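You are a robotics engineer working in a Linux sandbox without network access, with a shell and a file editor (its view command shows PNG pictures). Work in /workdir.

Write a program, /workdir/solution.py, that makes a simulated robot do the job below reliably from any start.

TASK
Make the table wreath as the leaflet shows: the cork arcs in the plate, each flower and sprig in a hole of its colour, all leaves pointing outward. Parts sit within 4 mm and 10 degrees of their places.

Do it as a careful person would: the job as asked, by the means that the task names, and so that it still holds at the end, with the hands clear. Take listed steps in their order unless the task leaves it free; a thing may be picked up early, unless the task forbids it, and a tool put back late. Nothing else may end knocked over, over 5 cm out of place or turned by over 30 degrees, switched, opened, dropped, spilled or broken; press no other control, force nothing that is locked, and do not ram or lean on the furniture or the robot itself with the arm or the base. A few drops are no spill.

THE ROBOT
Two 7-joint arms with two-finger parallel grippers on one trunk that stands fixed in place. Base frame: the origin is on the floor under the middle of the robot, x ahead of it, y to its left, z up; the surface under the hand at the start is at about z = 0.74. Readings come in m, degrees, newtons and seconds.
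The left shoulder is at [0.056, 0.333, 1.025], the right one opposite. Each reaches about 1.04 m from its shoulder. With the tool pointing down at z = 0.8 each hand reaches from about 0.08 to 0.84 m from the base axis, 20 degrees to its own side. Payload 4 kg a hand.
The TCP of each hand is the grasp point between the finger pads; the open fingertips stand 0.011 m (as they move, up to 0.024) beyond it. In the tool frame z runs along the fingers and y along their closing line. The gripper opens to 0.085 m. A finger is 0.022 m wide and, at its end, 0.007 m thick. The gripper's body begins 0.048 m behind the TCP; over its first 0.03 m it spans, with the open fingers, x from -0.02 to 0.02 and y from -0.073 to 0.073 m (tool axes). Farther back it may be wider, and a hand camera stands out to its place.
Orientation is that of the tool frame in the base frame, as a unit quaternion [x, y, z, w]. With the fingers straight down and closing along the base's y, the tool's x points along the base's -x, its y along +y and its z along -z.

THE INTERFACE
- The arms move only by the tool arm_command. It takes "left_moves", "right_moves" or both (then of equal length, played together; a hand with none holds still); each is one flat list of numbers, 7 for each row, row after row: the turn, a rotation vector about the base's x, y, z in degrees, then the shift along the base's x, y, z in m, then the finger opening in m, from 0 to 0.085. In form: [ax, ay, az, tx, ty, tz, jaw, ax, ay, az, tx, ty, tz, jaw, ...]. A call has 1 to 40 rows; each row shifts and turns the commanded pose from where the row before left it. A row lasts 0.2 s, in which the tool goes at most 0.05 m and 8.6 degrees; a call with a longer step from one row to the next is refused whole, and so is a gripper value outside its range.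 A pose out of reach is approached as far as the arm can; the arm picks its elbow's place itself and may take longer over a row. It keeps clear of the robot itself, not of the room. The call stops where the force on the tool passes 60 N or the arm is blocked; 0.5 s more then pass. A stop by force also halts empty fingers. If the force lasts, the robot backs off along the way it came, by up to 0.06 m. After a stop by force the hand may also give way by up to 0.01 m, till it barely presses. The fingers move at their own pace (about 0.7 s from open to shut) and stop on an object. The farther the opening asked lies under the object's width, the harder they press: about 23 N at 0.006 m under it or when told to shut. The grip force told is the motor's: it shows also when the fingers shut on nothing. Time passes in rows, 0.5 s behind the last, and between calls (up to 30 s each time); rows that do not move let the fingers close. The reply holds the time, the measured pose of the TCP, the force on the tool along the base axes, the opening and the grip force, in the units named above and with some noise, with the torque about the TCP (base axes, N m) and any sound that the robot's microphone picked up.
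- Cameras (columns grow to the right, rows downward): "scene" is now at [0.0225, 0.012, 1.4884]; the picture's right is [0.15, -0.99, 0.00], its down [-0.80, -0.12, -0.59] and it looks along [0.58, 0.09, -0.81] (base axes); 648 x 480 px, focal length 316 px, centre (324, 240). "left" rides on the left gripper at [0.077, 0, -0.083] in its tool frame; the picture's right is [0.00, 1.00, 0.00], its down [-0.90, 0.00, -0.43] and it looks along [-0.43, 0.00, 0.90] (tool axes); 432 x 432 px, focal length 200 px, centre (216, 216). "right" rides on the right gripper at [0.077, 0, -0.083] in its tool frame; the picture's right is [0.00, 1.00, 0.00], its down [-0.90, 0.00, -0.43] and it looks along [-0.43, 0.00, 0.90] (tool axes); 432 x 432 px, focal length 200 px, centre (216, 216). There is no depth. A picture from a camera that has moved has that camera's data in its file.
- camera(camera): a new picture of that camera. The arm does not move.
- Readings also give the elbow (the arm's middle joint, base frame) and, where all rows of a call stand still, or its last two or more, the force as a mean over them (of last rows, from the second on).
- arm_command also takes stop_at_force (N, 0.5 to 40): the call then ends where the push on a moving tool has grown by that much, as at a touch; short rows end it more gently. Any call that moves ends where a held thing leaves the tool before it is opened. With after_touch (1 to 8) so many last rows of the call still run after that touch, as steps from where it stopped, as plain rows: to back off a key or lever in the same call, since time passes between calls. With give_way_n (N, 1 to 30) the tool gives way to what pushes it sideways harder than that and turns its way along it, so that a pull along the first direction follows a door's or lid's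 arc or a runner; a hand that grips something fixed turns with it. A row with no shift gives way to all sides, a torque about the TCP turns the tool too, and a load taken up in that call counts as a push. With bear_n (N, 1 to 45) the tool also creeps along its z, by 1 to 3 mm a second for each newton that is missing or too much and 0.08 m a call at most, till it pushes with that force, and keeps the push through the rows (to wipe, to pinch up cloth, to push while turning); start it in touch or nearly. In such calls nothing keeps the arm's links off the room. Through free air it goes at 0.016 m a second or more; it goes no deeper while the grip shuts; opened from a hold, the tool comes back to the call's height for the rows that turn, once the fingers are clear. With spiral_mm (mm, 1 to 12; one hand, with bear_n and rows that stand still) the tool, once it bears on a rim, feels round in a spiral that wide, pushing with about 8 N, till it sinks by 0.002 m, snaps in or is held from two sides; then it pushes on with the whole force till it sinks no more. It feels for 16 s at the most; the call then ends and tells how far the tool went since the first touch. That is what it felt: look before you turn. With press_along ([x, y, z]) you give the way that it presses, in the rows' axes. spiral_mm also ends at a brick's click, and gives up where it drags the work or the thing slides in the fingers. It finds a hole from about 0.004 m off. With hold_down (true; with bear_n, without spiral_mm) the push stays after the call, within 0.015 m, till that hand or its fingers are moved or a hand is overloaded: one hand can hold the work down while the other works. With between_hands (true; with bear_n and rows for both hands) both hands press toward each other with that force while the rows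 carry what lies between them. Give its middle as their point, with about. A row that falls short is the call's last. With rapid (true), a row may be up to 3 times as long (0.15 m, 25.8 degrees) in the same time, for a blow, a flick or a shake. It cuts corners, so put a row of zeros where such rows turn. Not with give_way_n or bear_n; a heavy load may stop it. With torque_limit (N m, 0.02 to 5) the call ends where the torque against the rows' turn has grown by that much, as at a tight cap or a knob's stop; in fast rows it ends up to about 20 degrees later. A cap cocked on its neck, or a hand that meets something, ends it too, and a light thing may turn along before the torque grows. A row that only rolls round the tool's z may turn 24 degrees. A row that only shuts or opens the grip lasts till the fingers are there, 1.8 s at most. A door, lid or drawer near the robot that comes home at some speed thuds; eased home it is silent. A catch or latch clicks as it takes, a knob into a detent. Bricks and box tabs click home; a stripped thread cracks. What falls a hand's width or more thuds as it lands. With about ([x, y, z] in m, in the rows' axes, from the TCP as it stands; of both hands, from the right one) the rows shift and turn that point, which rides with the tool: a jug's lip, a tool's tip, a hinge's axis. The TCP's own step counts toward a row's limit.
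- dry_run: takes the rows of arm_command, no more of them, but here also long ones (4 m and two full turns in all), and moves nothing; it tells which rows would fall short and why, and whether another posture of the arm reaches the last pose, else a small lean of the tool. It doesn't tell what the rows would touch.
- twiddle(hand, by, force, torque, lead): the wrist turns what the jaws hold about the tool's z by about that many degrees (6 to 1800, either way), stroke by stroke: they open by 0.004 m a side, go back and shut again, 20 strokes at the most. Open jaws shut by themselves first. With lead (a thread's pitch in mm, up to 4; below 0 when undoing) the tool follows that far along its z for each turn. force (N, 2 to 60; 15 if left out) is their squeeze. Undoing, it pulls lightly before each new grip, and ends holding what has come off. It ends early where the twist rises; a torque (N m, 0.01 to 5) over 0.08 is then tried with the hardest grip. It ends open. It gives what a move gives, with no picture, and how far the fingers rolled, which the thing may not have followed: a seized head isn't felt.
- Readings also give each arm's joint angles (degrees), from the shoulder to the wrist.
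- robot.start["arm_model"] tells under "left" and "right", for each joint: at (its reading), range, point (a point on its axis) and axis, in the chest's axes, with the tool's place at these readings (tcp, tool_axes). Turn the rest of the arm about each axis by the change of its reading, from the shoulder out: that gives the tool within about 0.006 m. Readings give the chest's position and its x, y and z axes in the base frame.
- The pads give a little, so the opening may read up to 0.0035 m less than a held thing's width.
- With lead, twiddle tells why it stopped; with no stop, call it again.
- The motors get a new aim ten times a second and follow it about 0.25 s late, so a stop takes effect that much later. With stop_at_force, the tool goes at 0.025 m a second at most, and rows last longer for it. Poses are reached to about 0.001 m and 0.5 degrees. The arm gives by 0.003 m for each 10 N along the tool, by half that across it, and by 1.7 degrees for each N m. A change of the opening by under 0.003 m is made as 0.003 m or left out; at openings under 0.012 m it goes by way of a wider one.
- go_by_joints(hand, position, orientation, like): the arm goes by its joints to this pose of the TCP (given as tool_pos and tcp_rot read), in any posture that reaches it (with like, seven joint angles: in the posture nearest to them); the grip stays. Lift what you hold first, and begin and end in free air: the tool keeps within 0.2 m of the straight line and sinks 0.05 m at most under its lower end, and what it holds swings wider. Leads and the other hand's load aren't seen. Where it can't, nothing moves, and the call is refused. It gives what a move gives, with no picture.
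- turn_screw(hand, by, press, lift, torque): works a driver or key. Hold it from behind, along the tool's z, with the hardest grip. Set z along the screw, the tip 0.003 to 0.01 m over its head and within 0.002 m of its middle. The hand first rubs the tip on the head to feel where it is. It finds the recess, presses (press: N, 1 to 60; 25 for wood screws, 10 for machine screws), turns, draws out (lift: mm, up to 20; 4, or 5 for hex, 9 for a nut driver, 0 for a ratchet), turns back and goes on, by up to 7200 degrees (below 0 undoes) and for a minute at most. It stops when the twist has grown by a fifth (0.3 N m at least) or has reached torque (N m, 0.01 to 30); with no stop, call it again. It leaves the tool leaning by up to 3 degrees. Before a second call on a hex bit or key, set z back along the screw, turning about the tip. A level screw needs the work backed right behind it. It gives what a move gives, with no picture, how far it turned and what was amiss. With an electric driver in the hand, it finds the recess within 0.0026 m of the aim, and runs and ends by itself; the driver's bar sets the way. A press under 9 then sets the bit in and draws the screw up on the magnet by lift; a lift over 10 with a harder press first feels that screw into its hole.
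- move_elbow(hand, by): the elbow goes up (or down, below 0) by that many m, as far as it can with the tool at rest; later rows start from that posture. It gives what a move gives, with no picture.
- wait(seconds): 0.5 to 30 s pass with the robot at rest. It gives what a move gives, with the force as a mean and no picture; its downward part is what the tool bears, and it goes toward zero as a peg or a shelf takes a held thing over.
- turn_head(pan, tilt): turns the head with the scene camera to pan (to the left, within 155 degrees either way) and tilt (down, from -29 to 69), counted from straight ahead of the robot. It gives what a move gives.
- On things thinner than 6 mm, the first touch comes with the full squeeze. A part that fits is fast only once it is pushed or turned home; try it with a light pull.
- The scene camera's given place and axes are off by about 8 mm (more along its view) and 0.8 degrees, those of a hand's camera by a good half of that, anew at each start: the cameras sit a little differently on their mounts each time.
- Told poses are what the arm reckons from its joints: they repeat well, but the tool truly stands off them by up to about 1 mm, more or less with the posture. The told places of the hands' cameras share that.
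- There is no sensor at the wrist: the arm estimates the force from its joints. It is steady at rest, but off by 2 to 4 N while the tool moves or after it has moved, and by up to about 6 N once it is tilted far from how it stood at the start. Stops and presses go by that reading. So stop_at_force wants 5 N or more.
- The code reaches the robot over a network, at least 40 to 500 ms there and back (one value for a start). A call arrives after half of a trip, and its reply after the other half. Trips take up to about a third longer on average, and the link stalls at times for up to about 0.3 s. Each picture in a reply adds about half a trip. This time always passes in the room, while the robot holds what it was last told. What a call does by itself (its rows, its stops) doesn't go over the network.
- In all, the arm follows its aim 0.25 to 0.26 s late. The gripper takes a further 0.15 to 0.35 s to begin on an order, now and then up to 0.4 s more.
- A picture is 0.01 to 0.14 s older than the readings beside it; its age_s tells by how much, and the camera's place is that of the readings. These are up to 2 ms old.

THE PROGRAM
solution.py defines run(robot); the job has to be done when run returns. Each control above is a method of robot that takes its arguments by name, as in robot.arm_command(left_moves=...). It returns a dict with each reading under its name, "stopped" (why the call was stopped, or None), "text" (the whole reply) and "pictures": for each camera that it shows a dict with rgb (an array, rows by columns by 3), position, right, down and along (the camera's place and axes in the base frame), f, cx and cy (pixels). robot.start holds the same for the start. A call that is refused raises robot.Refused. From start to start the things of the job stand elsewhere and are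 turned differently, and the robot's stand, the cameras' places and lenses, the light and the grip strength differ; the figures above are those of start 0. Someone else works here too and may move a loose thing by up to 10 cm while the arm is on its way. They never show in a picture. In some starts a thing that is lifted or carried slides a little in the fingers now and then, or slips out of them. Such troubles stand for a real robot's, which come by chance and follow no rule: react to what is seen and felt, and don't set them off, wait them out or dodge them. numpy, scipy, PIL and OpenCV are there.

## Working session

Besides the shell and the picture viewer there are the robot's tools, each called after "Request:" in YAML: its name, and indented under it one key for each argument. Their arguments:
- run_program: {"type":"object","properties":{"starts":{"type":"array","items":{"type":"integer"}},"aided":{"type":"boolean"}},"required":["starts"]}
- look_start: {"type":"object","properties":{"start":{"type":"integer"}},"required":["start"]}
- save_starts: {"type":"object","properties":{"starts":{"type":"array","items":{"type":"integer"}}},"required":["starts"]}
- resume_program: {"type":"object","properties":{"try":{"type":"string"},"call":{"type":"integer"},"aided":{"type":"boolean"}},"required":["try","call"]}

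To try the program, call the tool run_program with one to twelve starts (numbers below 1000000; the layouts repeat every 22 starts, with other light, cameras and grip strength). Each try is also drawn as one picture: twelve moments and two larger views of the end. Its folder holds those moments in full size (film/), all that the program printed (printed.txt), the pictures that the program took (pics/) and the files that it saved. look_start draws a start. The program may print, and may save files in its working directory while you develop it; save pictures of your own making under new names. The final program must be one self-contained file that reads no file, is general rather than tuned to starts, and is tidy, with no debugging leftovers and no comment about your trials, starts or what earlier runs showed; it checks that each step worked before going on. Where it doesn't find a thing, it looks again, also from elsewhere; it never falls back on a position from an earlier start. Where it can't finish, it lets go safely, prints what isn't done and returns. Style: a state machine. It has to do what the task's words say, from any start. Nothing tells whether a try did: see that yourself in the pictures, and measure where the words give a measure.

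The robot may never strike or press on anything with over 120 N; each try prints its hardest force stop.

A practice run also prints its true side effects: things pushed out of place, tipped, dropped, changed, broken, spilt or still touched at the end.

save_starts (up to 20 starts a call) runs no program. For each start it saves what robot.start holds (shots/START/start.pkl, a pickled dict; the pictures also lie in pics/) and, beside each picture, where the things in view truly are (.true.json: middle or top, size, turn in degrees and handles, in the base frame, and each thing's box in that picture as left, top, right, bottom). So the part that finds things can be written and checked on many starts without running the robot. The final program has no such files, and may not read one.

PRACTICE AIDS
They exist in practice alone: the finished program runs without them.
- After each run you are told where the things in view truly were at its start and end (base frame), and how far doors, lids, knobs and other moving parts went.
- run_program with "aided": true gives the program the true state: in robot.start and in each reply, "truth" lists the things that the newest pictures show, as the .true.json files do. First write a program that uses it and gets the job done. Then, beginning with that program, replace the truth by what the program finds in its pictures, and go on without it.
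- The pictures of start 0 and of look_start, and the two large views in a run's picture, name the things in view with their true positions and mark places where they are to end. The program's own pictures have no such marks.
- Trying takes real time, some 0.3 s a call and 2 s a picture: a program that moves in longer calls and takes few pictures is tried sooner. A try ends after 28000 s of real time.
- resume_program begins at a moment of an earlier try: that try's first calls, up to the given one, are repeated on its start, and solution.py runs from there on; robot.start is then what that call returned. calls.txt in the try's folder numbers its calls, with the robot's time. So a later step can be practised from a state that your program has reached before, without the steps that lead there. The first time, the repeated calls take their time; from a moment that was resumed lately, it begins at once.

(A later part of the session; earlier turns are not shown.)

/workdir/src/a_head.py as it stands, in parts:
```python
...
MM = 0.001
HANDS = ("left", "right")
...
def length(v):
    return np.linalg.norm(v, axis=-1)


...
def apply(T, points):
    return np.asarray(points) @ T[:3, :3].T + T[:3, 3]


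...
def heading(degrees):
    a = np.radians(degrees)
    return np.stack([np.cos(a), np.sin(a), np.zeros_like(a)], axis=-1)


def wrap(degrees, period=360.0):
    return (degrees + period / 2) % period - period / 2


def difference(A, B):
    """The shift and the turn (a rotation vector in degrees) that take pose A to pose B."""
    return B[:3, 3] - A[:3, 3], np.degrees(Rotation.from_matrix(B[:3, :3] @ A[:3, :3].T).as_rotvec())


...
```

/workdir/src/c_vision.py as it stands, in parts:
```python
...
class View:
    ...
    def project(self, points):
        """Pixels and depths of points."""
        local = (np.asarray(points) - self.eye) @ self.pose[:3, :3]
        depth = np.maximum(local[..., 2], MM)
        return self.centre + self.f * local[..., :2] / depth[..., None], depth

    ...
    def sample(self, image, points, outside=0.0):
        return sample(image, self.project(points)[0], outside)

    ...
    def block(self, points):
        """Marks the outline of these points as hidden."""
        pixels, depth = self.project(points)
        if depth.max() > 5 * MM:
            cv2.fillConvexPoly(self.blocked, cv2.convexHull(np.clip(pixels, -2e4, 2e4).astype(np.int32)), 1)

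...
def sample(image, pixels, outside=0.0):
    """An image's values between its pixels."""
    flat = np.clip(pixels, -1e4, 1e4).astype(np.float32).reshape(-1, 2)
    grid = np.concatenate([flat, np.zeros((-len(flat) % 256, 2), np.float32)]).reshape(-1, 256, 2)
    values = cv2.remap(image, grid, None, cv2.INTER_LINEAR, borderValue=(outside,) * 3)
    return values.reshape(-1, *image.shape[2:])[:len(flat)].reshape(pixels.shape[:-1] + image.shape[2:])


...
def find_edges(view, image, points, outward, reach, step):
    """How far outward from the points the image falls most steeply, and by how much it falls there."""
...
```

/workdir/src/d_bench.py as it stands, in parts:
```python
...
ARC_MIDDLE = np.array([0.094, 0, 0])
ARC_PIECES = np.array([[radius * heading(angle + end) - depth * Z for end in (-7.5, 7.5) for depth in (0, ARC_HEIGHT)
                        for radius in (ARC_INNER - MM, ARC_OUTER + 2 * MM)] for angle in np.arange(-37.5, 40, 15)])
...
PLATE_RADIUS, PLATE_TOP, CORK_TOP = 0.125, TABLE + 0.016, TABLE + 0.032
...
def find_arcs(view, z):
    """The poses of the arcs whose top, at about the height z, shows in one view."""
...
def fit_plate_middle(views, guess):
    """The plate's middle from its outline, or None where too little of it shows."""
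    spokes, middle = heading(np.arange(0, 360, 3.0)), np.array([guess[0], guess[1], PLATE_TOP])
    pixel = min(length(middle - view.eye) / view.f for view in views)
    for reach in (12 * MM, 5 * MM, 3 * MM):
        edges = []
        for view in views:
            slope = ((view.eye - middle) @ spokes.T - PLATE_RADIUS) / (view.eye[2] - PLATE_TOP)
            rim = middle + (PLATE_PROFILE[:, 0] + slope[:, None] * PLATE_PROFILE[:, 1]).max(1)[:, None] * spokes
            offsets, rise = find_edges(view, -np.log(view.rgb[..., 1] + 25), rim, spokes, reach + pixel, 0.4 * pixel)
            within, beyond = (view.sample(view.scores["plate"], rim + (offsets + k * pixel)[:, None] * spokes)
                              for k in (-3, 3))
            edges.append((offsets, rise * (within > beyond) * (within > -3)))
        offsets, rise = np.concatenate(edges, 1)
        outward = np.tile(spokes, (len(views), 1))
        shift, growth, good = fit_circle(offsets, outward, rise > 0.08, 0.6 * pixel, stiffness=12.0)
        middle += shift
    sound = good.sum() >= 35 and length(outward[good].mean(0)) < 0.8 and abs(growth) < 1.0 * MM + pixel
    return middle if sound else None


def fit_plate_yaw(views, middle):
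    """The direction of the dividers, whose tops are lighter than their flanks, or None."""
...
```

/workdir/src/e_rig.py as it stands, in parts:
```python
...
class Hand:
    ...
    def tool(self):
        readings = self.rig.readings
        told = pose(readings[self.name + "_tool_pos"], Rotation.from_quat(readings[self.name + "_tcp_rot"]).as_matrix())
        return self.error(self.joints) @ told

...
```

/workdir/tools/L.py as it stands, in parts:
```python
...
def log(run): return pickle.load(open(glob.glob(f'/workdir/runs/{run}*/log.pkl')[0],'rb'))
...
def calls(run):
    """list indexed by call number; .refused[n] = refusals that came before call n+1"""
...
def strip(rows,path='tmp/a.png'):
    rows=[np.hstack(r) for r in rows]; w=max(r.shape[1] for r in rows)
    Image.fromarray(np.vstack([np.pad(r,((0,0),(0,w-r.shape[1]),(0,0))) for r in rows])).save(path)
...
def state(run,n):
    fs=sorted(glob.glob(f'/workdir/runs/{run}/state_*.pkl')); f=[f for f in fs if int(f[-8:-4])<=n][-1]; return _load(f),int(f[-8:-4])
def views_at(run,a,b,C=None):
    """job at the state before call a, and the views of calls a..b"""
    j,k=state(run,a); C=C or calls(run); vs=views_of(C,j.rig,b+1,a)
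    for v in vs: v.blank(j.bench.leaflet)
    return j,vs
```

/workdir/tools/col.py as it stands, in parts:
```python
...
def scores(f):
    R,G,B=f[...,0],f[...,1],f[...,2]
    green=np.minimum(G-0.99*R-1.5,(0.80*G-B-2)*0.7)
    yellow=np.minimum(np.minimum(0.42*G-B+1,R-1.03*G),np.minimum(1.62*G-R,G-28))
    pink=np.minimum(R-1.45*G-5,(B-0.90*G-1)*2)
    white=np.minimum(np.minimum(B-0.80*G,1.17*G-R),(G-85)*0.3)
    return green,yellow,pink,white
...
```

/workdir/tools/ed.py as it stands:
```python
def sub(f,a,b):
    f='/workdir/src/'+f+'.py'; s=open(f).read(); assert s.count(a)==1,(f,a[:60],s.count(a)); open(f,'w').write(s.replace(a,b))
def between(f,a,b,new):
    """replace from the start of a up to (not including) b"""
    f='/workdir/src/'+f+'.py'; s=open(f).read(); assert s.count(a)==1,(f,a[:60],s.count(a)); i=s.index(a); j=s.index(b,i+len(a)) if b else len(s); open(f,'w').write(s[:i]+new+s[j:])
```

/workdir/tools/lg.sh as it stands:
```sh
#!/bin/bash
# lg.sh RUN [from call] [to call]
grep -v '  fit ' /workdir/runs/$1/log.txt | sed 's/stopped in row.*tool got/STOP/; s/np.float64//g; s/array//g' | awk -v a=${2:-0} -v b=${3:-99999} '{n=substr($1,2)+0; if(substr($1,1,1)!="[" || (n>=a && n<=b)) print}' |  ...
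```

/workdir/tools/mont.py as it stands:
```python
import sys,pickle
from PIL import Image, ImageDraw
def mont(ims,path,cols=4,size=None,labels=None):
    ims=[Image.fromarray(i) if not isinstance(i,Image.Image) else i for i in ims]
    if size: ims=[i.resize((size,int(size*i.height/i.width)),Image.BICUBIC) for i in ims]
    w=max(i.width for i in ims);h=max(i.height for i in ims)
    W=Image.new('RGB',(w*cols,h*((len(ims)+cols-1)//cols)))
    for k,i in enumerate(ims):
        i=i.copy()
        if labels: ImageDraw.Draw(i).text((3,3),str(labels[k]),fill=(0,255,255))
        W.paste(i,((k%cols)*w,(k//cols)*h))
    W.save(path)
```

```bash
cd /workdir; cat > tmp/t1.py <<'E'
import sys; sys.path.insert(0,'tools')
from L import *
rows=[]
for run,a,b in (('017_start16',44,53),('017_start14',80,89)):
    j,vs=views_at(run,a,b); print([(v.n,v.camera) for v in vs], j.bench.plate[:2,3])
    row=[]
    for v in [vs[0]]+vs[-2:]:
        im=v.rgb.clip(0,255).astype(np.uint8).copy()
        for p in v.project(j.bench.plate[:3,3]*(1,1,0)+PLATE_TOP*Z+PLATE_RADIUS*heading(np.arange(0,360,6.)))[0]: cv2.circle(im,tuple(int(x) for x in p),1,(0,255,255),-1)
        im[(v.scores['plate']>-3)&(np.indices((432,432)).sum(0)%4==0)]=(255,0,255)
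        row.append(im); print(fit_plate_middle([v],j.bench.plate[:3,3]),fit_plate_yaw([v],j.bench.plate[:3,3]*(1,1,0)+PLATE_TOP*Z), j.rig.gains[v.camera])
    rows.append(row)
strip(rows)
E
python3 tmp/t1.py
```

```text
[(45, 'right'), (47, 'scene'), (49, 'left'), (51, 'left'), (53, 'left')] [ 0.4754 -0.0763]
[ 0.469  -0.0784  0.756 ] 8.600000000000001 [1.0658 1.     0.8794]
[ 0.4754 -0.0775  0.756 ] 9.200000000000003 [1.064  1.     0.8836]
[ 0.475  -0.0766  0.756 ] 9.399999999999999 [1.064  1.     0.8836]
[(81, 'right'), (83, 'scene'), (85, 'left'), (87, 'left'), (89, 'left')] [ 0.5148 -0.0343]
None -3.5999999999999943 [1.0417 1.     0.9665]
[ 0.5151 -0.0366  0.756 ] 2.6000000000000014 [1.0673 1.     0.9585]
[ 0.5152 -0.0356  0.756 ] -1.0 [1.0673 1.     0.9585]
```

View /workdir/tmp/a.png

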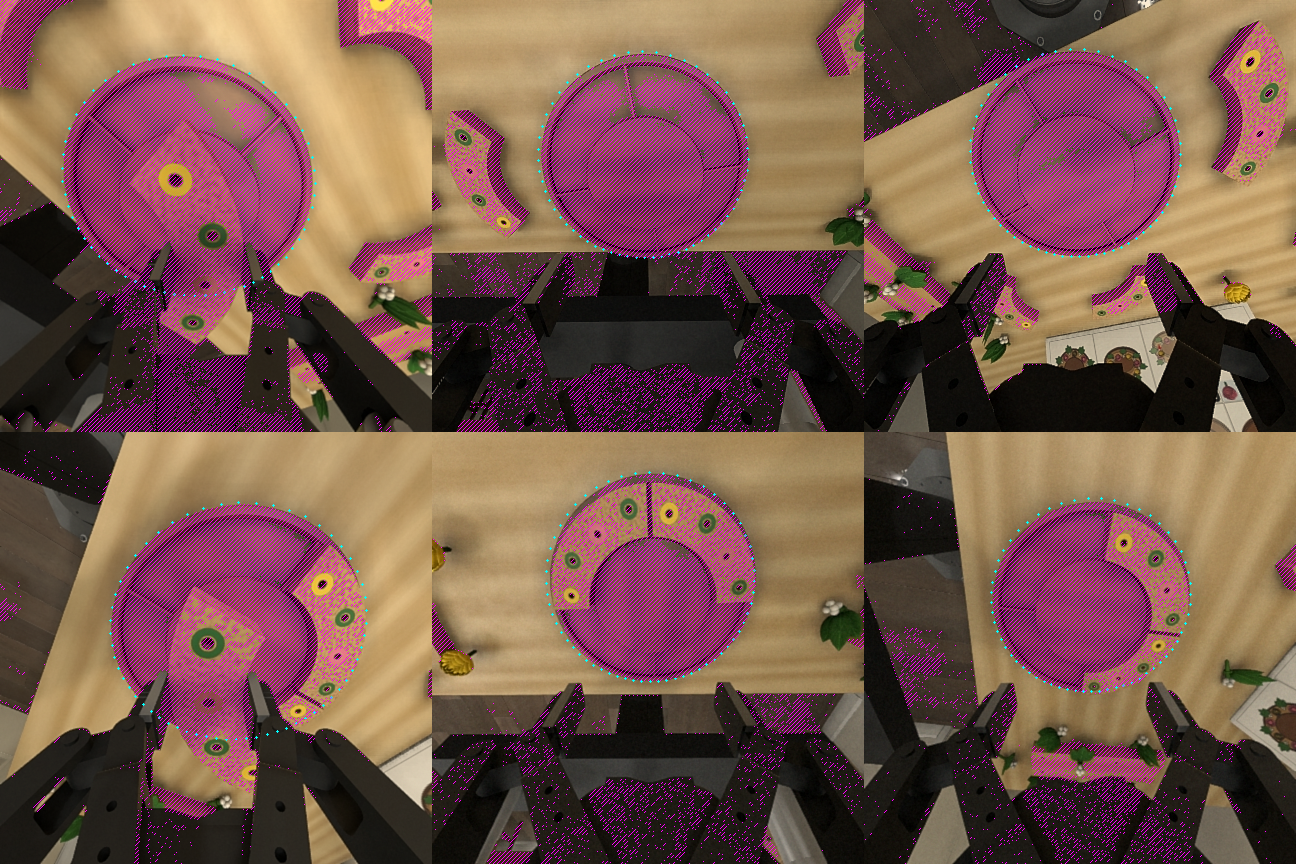

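```bash
cd /workdir; cat > tmp/t1.py <<'E'
import sys; sys.path.insert(0,'tools')
import L
from L import *
old=L.fit_circle
def fc(o,out,u,s,stiffness=0.5):
    r=old(o,out,u,s,stiffness)
    if stiffness>1: last[:]=[r[1]*1e3,r[2].sum(),u.sum(),length(out[r[2]].mean(0))]
    return r
L.fit_circle=fc; last=[]
for run,a,b in (('017_start16',44,45),('017_start14',80,81)):
    j,vs=views_at(run,a,b); print(fit_plate_middle(vs[:1],j.bench.plate[:3,3]),np.round(last,2))
for run in ['014_start3','014_start5','017_start7','017_start10','017_start14','017_start17','017_start27','017_start16']:
    a=state(run,40)[0]; b=state(run,2000)[0]
    print(run,[( (a.rig.mounts[h][:3,3]*1e3).round(1),((b.rig.mounts[h][:3,3]-a.rig.mounts[h][:3,3])*1e3).round(1),difference(a.rig.mounts[h],b.rig.mounts[h])[1].round(1)) for h in HANDS])
E
python3 tmp/t1.py | sed 's/array//g'; W=150 tools/lg.sh 017_start14 32 200 | grep  'arc'| grep -v '\] [a-z_]*$'
```

```text
[ 0.469  -0.0784  0.756 ] [-0.1  35.   65.    0.63]
None [-0.04 15.   33.    0.61]
014_start3 [(([-0.7, -3.9,  6.9]), ([-0.9,  1.4,  0.2]), ([ 0.2,  0.2, -0. ])), (([-0.7,  1.9,  8.9]), ([ 0.3,  2.2, -1.7]), ([ 0.1, -0.1,  0.1]))]
014_start5 [(([-3.4, -5.3,  1.9]), ([ 1.2, -0.9, -0.6]), ([-0.2, -0.2, -0. ])), (([-0.4, -1.4,  0.7]), ([-0.1,  1.6, -1.6]), ([0. , 0. , 0.1]))]
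017_start7 [(([ 0. , -3.5,  3.2]), ([-1.3,  0.8,  0.2]), ([0.1, 0.2, 0.1])), (([-3.9, -4.3, -8.1]), ([ 2. ,  1.5, -0.8]), ([ 0.1, -0.3, -0.1]))]
017_start10 [(([ 1. , -5. ,  2.8]), ([-1.3, -0.4,  1.3]), ([0. , 0.2, 0.1])), (([-1.3, -1.2, -1.5]), ([0.2, 0.5, 0.5]), ([ 0.1, -0. , -0. ]))]
017_start14 [(([  0.8,  -0.9, -12.4]), ([-0.6,  0.3,  1.4]), ([0.2, 0. , 0.1])), (([3.4, 0.9, 7.3]), ([1. , 0.4, 0.1]), ([ 0. , -0.1, -0.1]))]
017_start17 [(([4.4, 2.1, 6.5]), ([-0.8,  1.2,  1.3]), ([ 0.3, -0. ,  0.2])), (([-0.3, -3.5,  1.9]), ([1.3, 1.5, 0.9]), ([ 0.3, -0.1, -0.1]))]
017_start27 [(([-2.3,  0.4,  0.6]), ([ 1.8,  0.6, -2.7]), ([-0. , -0.4,  0.3])), (([ 6.1, -3.8, -0.5]), ([ 0. ,  2. , -0.7]), ([ 0.2, -0.1,  0.2]))]
017_start16 [(([ 2.1, -2.1, -0.3]), ([0., 0., 0.]), ([0., 0., 0.])), (([ 3.1, -1.1, -4.6]), ([0., 0., 0.]), ([0., 0., 0.]))]
[32 t63 r137]   arc plan [1.9, 0.4, 1.0, 1.0]
[40 t109 r158]   gripped arc 0.0432 38.8 [-0.1  0.1 -0.1]
[43 t114 r163]   arc in hand [ 0.7 -0.3 -0.5] [ 0.  -0.3 -0.2] plate [ 0.515  -0.0367] 1.799999999999997
[49 t121 r170]   arc over -0.2 None
[53 t126 r174]   arc seated [ 0.3 -0.2  0.3 -0.2]
[53 t126 r176]   arc plan [2.3, 1.0, 1.0]
[61 t143 r186]   gripped arc 0.0429 39.1 [-0.1  0.2 -0.4]
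[64 t147 r190]   arc in hand [ 1.  -0.9  0.8] [-0.1 -0.1  0.1] plate [ 0.5148 -0.0343] 2.387791075534026
[67 t152 r196]   arc over -0.9 None
[71 t157 r199]   arc seated [ 1.  -0.2  0.9 -0.2]
[71 t157 r201]   arc plan [2.4, 1.3]
[78 t174 r212]   gripped arc 0.0429 38.6 [ 0.4  0.2 -0.3]
[89 t200 r242] seat_arc: the plate is not to be seen
[100 t235 r280] seat_arc: the plate is not to be seen
[103 t244 r290]   arc in hand [-0.3  0.   0.4] [-0.   0.1  0. ] plate [ 0.5138 -0.0349] 2.62815639703224
[107 t249 r296]   arc over 6.3 STOP
[114 t255 r303]   arc over 6.0 STOP
[119 t260 r308]   arc over 5.5 STOP
[121 t261 r310] seat_arc: the arc does not go into its place
[132 t286 r333] seat_arc: the plate is not to be seen
[143 t320 r359] seat_arc: the plate is not to be seen
[154 t350 r383] seat_arc: the plate is not to be seen
[165 t385 r408] seat_arc: the plate is not to be seen
[176 t415 r430] seat_arc: the plate is not to be seen
[187 t449 r455] seat_arc: the plate is not to be seen
```

```bash
cd /workdir; cat > tmp/t1.py <<'E'
import sys; sys.path.insert(0,'tools')
import L
from L import *
old=L.find_edges; rec=[]
def fe(view,image,points,outward,reach,step):
    r=old(view,image,points,outward,reach,step); rec.append((points+r[0][:,None]*outward,r[1])); return r
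L.find_edges=fe; row=[]
for run,a,b in (('017_start16',44,45),('017_start14',80,81)):
    j,vs=views_at(run,a,b); v=vs[0]; rec.clear(); fit_plate_middle([v],j.bench.plate[:3,3])
    im=cv2.resize(v.rgb.clip(0,255).astype(np.uint8)[30:330,50:380],None,fx=2,fy=2,interpolation=cv2.INTER_CUBIC)
    for (P,f),col in zip((rec[0],rec[-1]),((0,255,255),(255,0,255))):
        for p,ff in zip(v.project(P)[0],f):
            if ff>0.08: cv2.circle(im,tuple(int(x) for x in (p-(50,30))*2+1),1,col,-1)
    row.append(im)
strip([row])
E
python3 tmp/t1.py
```

```text
(no output)
```

View /workdir/tmp/a.png

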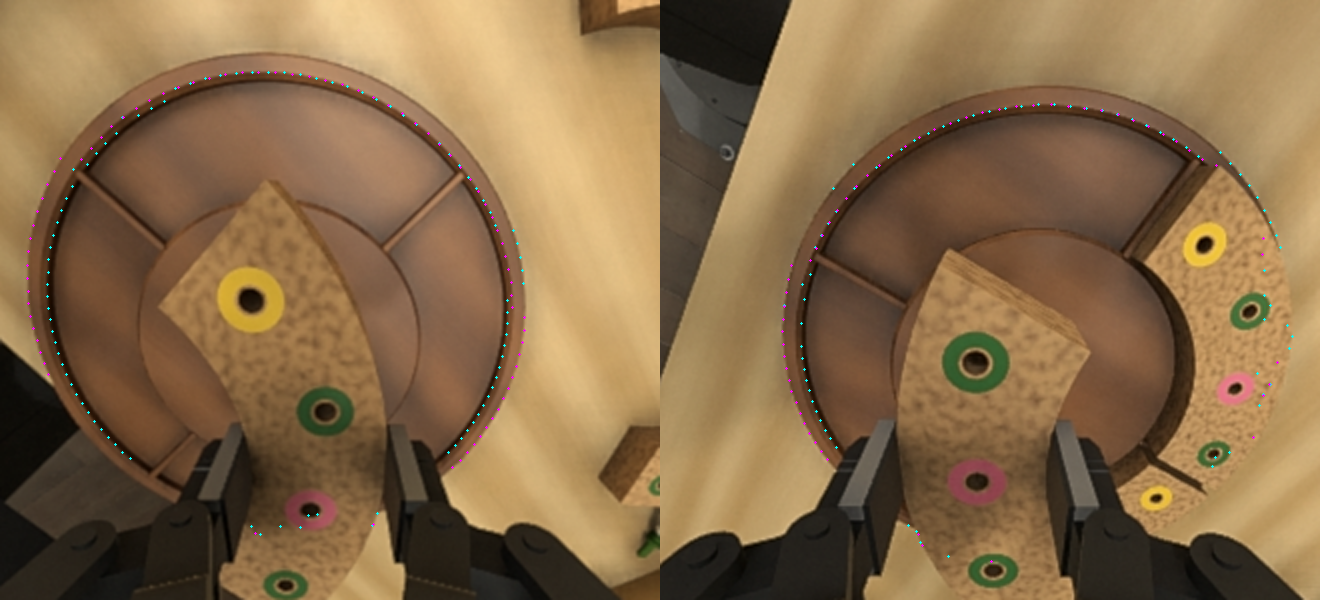

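```bash
cd /workdir; cat > tmp/p.py <<'E'
import sys; sys.path.insert(0,'tools')
from ed import *
sub('d_bench','''    for reach in (12 * MM, 5 * MM, 3 * MM):
        edges = []
        for view in views:
''','''    for reach, floor in ((12 * MM, 0.6), (5 * MM, 0.5), (3 * MM, 0.0)):
        edges = []
        for view in views:
            table = np.percentile(view.sample(view.rgb[..., 1], middle + 0.145 * spokes), 75)
            dark = -np.log(np.maximum(view.rgb[..., 1], np.float32(floor * table)) + 25)  # hides the rim's inner groove
''')
sub('d_bench','find_edges(view, -np.log(view.rgb[..., 1] + 25), rim,','find_edges(view, dark, rim,')
E
python3 tmp/p.py; cat > tmp/t1.py <<'E'
import sys,re; sys.path.insert(0,'tools')
import L
from L import *
old=L.fit_circle
def fc(o,out,u,s,stiffness=0.5):
    r=old(o,out,u,s,stiffness)
    if stiffness>1: last[:]=[r[1]*1e3,r[2].sum(),u.sum(),length(out[r[2]].mean(0))]
    return r
L.fit_circle=fc; last=[]
for run in ['014_start3','014_start5','017_start7','017_start10','017_start14','017_start17','017_start27','017_start16']:
    C=calls(run); lines=open(f'runs/{run}/log.txt').read().split('\n')
    ns=[int(l[1:].split()[0]) for l in lines if l.endswith('] seat_arc')][:7]
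    print(run)
    for n in ns:
        k=next(k for k in range(n+1,n+9) if C[k][0]=='camera'); j,vs=views_at(run,k,k,C); v=vs[0]; h=j.rig.hands[v.camera]
        for arc in find_arcs(v,h.tool[2,3]-0.0125):
          if length(apply(arc,ARC_MIDDLE)-h.tool[:3,3])<0.06:
            for piece in apply(arc,ARC_PIECES): v.block(piece)
        tr=[t for t in C[k][2]['truth'] if 'plate' in t['name']][0]; g=j.bench.plate[:3,3]; out=[]
        for d in (0,0.007*X,-0.007*Y):
            m=fit_plate_middle([v],g+d); out.append(None if m is None else ((m-tr['centre'])[:2]*1e3).round(1))
            if np.all(d==0): l0=np.round(last,2)
        print(' ',k,v.camera,*out,l0,'yaw',wrap((fit_plate_yaw([v],g*(1,1,0)+PLATE_TOP*Z if m is None else m) or 99)-tr['yaw'],90).__round__(1))
E
python3 tmp/t1.py;  W=150 tools/lg.sh 017_start27 32 175 | grep  'arc'| grep -v '\] [a-z_]*$';  W=150 tools/lg.sh 017_start17 90 200 | grep -v 'File\|^  \| fit \|lead\|\] [a-z_]*$'
```

```text
014_start3
  45 right [-0.8  2.5] [-0.8  2.5] [-0.8  2.5] [-0.58 86.   86.    0.35] yaw 0.4
  66 left [-0.4 -0.8] [-0.4 -0.8] [-0.4 -0.8] [-0.32 82.   82.    0.25] yaw 0.0
  85 right [-1.3  2. ] [-1.3  1.9] [-1.3  2. ] [-0.21 53.   55.    0.62] yaw -0.2
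  104 left [-0.1 -0.4] [-0.1 -0.4] [-0.1 -0.4] [-0.1  50.   53.    0.47] yaw 1.8
014_start5
  43 left [-0.1  0. ] [-0.1  0. ] [-0.1  0. ] [-0.87 90.   90.    0.3 ] yaw 0.6
  63 left [-0.5 -0.4] [-0.5 -0.4] [-0.5 -0.4] [-0.72 87.   89.    0.33] yaw 0.6
  86 right [-0.4  0.9] [-0.4  0.9] [-0.4  0.9] [-0.28 63.   66.    0.58] yaw 0.4
  104 right [0.7 0.8] [0.7 0.8] [0.7 0.8] [-0.21 64.   68.    0.59] yaw -0.4
017_start7
  43 left [-0.3  0.3] [-0.3  0.3] [-0.3  0.3] [-0.34 87.   87.    0.33] yaw 0.8
  63 left [-0.   1.6] [-0.   1.6] [-0.   1.6] [-0.25 81.   81.    0.29] yaw 1.2
  95 left [-0.4  0.7] [-0.4  0.7] [-0.4  0.7] [-0.21 51.   55.    0.59] yaw 2.4
  115 left [-1.2  1.7] [-1.2  1.7] [-1.2  1.7] [-0.21 58.   61.    0.63] yaw 5.0
017_start10
  43 left [-2.8 -1.7] [-2.8 -1.7] [-2.8 -1.7] [-0.18 88.   88.    0.32] yaw 0.4
  63 left [-3.5 -1.3] [-3.5 -1.3] [-3.5 -1.3] [-0.32 87.   87.    0.33] yaw 0.4
  84 right [-2.6  0.6] [-2.6  0.6] [-2.5  0.6] [-0.16 60.   64.    0.63] yaw 0.8
  104 right [-1.8  1. ] [-1.8  1. ] [-1.8  1. ] [-0.14 55.   57.    0.68] yaw -0.4
017_start14
  43 left [-1.  -0.7] [-1.  -0.7] [-1.  -0.7] [-0.24 84.   84.    0.37] yaw -0.2
  64 right [-1.   1.7] [-1.   1.7] [-1.   1.7] [-0.45 74.   74.    0.2 ] yaw 2.8
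  81 right [-1.9  1.1] [-1.9  1.1] [-1.9  1.1] [-0.08 54.   58.    0.69] yaw -0.8
  92 right [-1.7  1. ] [-1.7  1. ] [-1.7  1. ] [-0.05 56.   59.    0.64] yaw -0.8
  103 right [-1.8  1.1] [-1.8  1.1] [-1.8  1.1] [-0.16 55.   59.    0.67] yaw -1.0
  124 right [-1.7  1.1] [-1.7  1.1] [-1.7  1.1] [-0.15 53.   57.    0.7 ] yaw -1.0
  135 right [-1.8  0.9] [-1.8  0.9] [-1.8  0.9] [-0.07 57.   61.    0.63] yaw -0.6
017_start17
  45 right [-1.   3.1] [-1.   3.1] [-1.   3.1] [-0.39 87.   87.    0.33] yaw -0.2
  67 left [-2.2 -1.3] [-2.2 -1.3] [-2.2 -1.3] [-0.01 68.   68.    0.37] yaw -2.8
  88 right [-1.7  2.9] [-1.7  2.9] [-1.7  2.9] [-0.17 60.   63.    0.55] yaw 8.0
  148 right None None None [-0.   37.   37.    0.82] yaw -4.4
  150 right None None None [ 0.01 37.   37.    0.82] yaw -0.4
  152 right [-2.4  3.2] [-2.4  3.2] [-2.4  3.2] [ 0.01 40.   40.    0.79] yaw -0.4
  154 right None None None [ 0.01 38.   38.    0.81] yaw -0.4
017_start27
  82 left [-1.6 -1.3] [-1.6 -1.3] [-1.6 -1.3] [-0.98 76.   85.    0.46] yaw 0.8
  101 left [-1.7 -1.8] [-1.7 -1.8] [-1.7 -1.8] [-0.99 72.   85.    0.5 ] yaw 1.0
  121 right [-1.6  0.4] [-1.6  0.4] [-1.6  0.4] [-0.13 64.   64.    0.58] yaw 0.4
  146 right [-1.8  0.6] [-1.8  0.6] [-1.8  0.6] [-0.11 62.   66.    0.61] yaw 0.4
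  174 right [0.4 0.5] [0.4 0.5] [0.4 0.5] [-0.17 61.   65.    0.61] yaw -0.2
017_start16
  45 right [-2.   2.1] [-2.   2.1] [-2.   2.1] [-0.42 70.   70.    0.41] yaw 0.0
  56 right [-2.2  1.9] [-2.2  1.9] [-2.2  1.9] [-0.4  68.   68.    0.44] yaw 0.0
  67 right [-2.1  2. ] [-2.1  2. ] [-2.1  2. ] [-0.33 69.   69.    0.45] yaw 0.0
  78 right [-2.2  2.4] [-2.2  2.4] [-2.1  2.4] [-0.34 69.   70.    0.45] yaw 0.2
  89 right [-2.   2.2] [-2.   2.2] [-2.   2.2] [-0.34 70.   71.    0.45] yaw 0.0
  100 right [-2.2  2.1] [-2.2  2.1] [-2.2  2.1] [-0.37 69.   69.    0.45] yaw 0.0
  111 right [-2.3  2.2] [-2.3  2.2] [-2.3  2.2] [-0.33 69.   69.    0.45] yaw 0.0
[32 t66 r122]   arc plan [0.2, 1.2, 0.5, 0.5]
[39 t110 r144] fetch_arc: the fingers did not get round the arc
[71 t180 r212]   arc plan [0.3, 1.2, 0.6, 0.5]
[79 t219 r229]   gripped arc 0.0429 40.5 [ 0.2  0.1 -0.2]
[82 t224 r234]   arc in hand [ 0.1 -0.4  2.3] [-0.1  0.2 -0.6] plate [0.4144 0.1307] 0.7999999999999972
[87 t231 r240]   arc over -2.8 None
[91 t236 r243]   arc seated [-0.  -1.5 -0.1 -1.5]
[91 t236 r244]   arc plan [1.2, 0.5, 0.5]
[98 t252 r254]   gripped arc 0.0433 40.7 [-0.  -0.  -0.3]
[101 t256 r259]   arc in hand [-0.4 -0.5  2.3] [-0.1  0.4 -0.4] plate [0.4143 0.1302] 0.7999999999999972
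[106 t263 r265]   arc over -2.1 None
[110 t268 r269]   arc seated [-0.1 -1.3  0.1 -1.3]
[110 t268 r272]   arc plan [0.6, 0.8]
[118 t289 r283]   gripped arc 0.0433 40.4 [ 0.1 -0.1 -0.3]
[121 t295 r289]   arc in hand [ 1.3 -1.4  0.6] [ 0.   0.3 -0.4] plate [0.4136 0.1321] 1.652033948962449
[127 t304 r296]   arc over 4.3 STOP
[134 t311 r302]   arc over 5.6 STOP
[141 t318 r309]   arc over 4.8 STOP
[143 t319 r310] seat_arc: the arc does not go into its place
[146 t323 r313]   arc in hand [ 0.9  0.3 -0.7] [ 0.  -4.4  0. ] plate [0.4135 0.1323] 1.5679629320659592
[149 t328 r316]   arc over 6.0 STOP
[154 t333 r323]   arc over 5.8 STOP
[160 t340 r328]   arc over -0.3 STOP
[164 t345 r330]   arc seated [ 0.1 -1.   0.2 -1. ]
[164 t345 r332]   arc plan [0.8]
[171 t359 r338]   gripped arc 0.0429 40.6 [ 0.1 -0.  -0.1]
[174 t370 r345]   arc in hand [ 2.  -0.1  6.6] [-0.   0.9 -2.4] plate [0.4163 0.1329] 2.0039908713342034
[91 t209 r223]   arc over -0.7 None
[95 t214 r227]   arc seated [-0.2 -0.3 -0.4 -0.4]
[95 t214 r228]   arc plan [6.3]
[102 t228 r236]   gripped arc 0.0432 41.5 [ 0.6 -0.1 -0.1]
[103 t230 r238]   STOPPED arm_command stopped in row 6 (right hand): the held thing left the tool; the commanded pose is now the
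[103 t230 r238] fetch_arc: the thing has left the fingers
[136 t305 r311]   survey [ 0.6207 -0.0826] 0.5520069871044103 1 2 [8, 4, 4]
[136 t305 r312]   arc plan [6.9]
[145 t347 r331]   gripped arc 0.0428 42.4 [ 0.2  0.  -0.5]
[148 t351 r335] seat_arc: the held arc's rings don't show
[150 t353 r336] seat_arc: the held arc's rings don't show
[152 t354 r338] seat_arc: the held arc's rings don't show
[154 t356 r339] seat_arc: the held arc's rings don't show
[156 t358 r340] seat_arc: the held arc's rings don't show
[158 t359 r345] seat_arc: the held arc's rings don't show
[160 t361 r346] seat_arc: the held arc's rings don't show
[162 t363 r348] seat_arc: the held arc's rings don't show
[164 t364 r349] seat_arc: the held arc's rings don't show
```

```bash
cd /workdir; ls; ls runs | tail -20; wc -l src/*; cat tools/build.sh; nproc
```

```text
__pycache__
exp
pics
runs
shots
solution.py
src
start0
tmp
tools
009_start0
009_start16
009_start17
009_start20
009_start3
009_start7
010_start0
011_start0
012_start0
013_start0
014_start3
014_start5
015_start5
016_start5
017_start10
017_start14
017_start16
017_start17
017_start27
017_start7
    95 src/a_head.py
    71 src/b_kin.py
    63 src/b_tool.py
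   132 src/c_vision.py
   202 src/d_bench.py
   207 src/e_rig.py
   403 src/f_parts.py
   183 src/f_world.py
   118 src/g_travel.py
   261 src/h_plan.py
   552 src/z_job.py
  2287 total
#!/bin/bash
# build.sh dev ["python statements: _LIMIT=..; _RESUME=('run',call); _STOP='expr'"] | build.sh (final: DEV lines stripped)
cd /workdir
if [ "$1" = dev ]; then cat src/[a-z]_*.py exp/rec.py > solution.py; [ -n "$2" ] && echo "$2" >> solution.py
else cat src/[a-z]_*.py | grep -v '# DEV$' > solution.py; fi
python3 -m py_compile solution.py && wc -l solution.py
2
```

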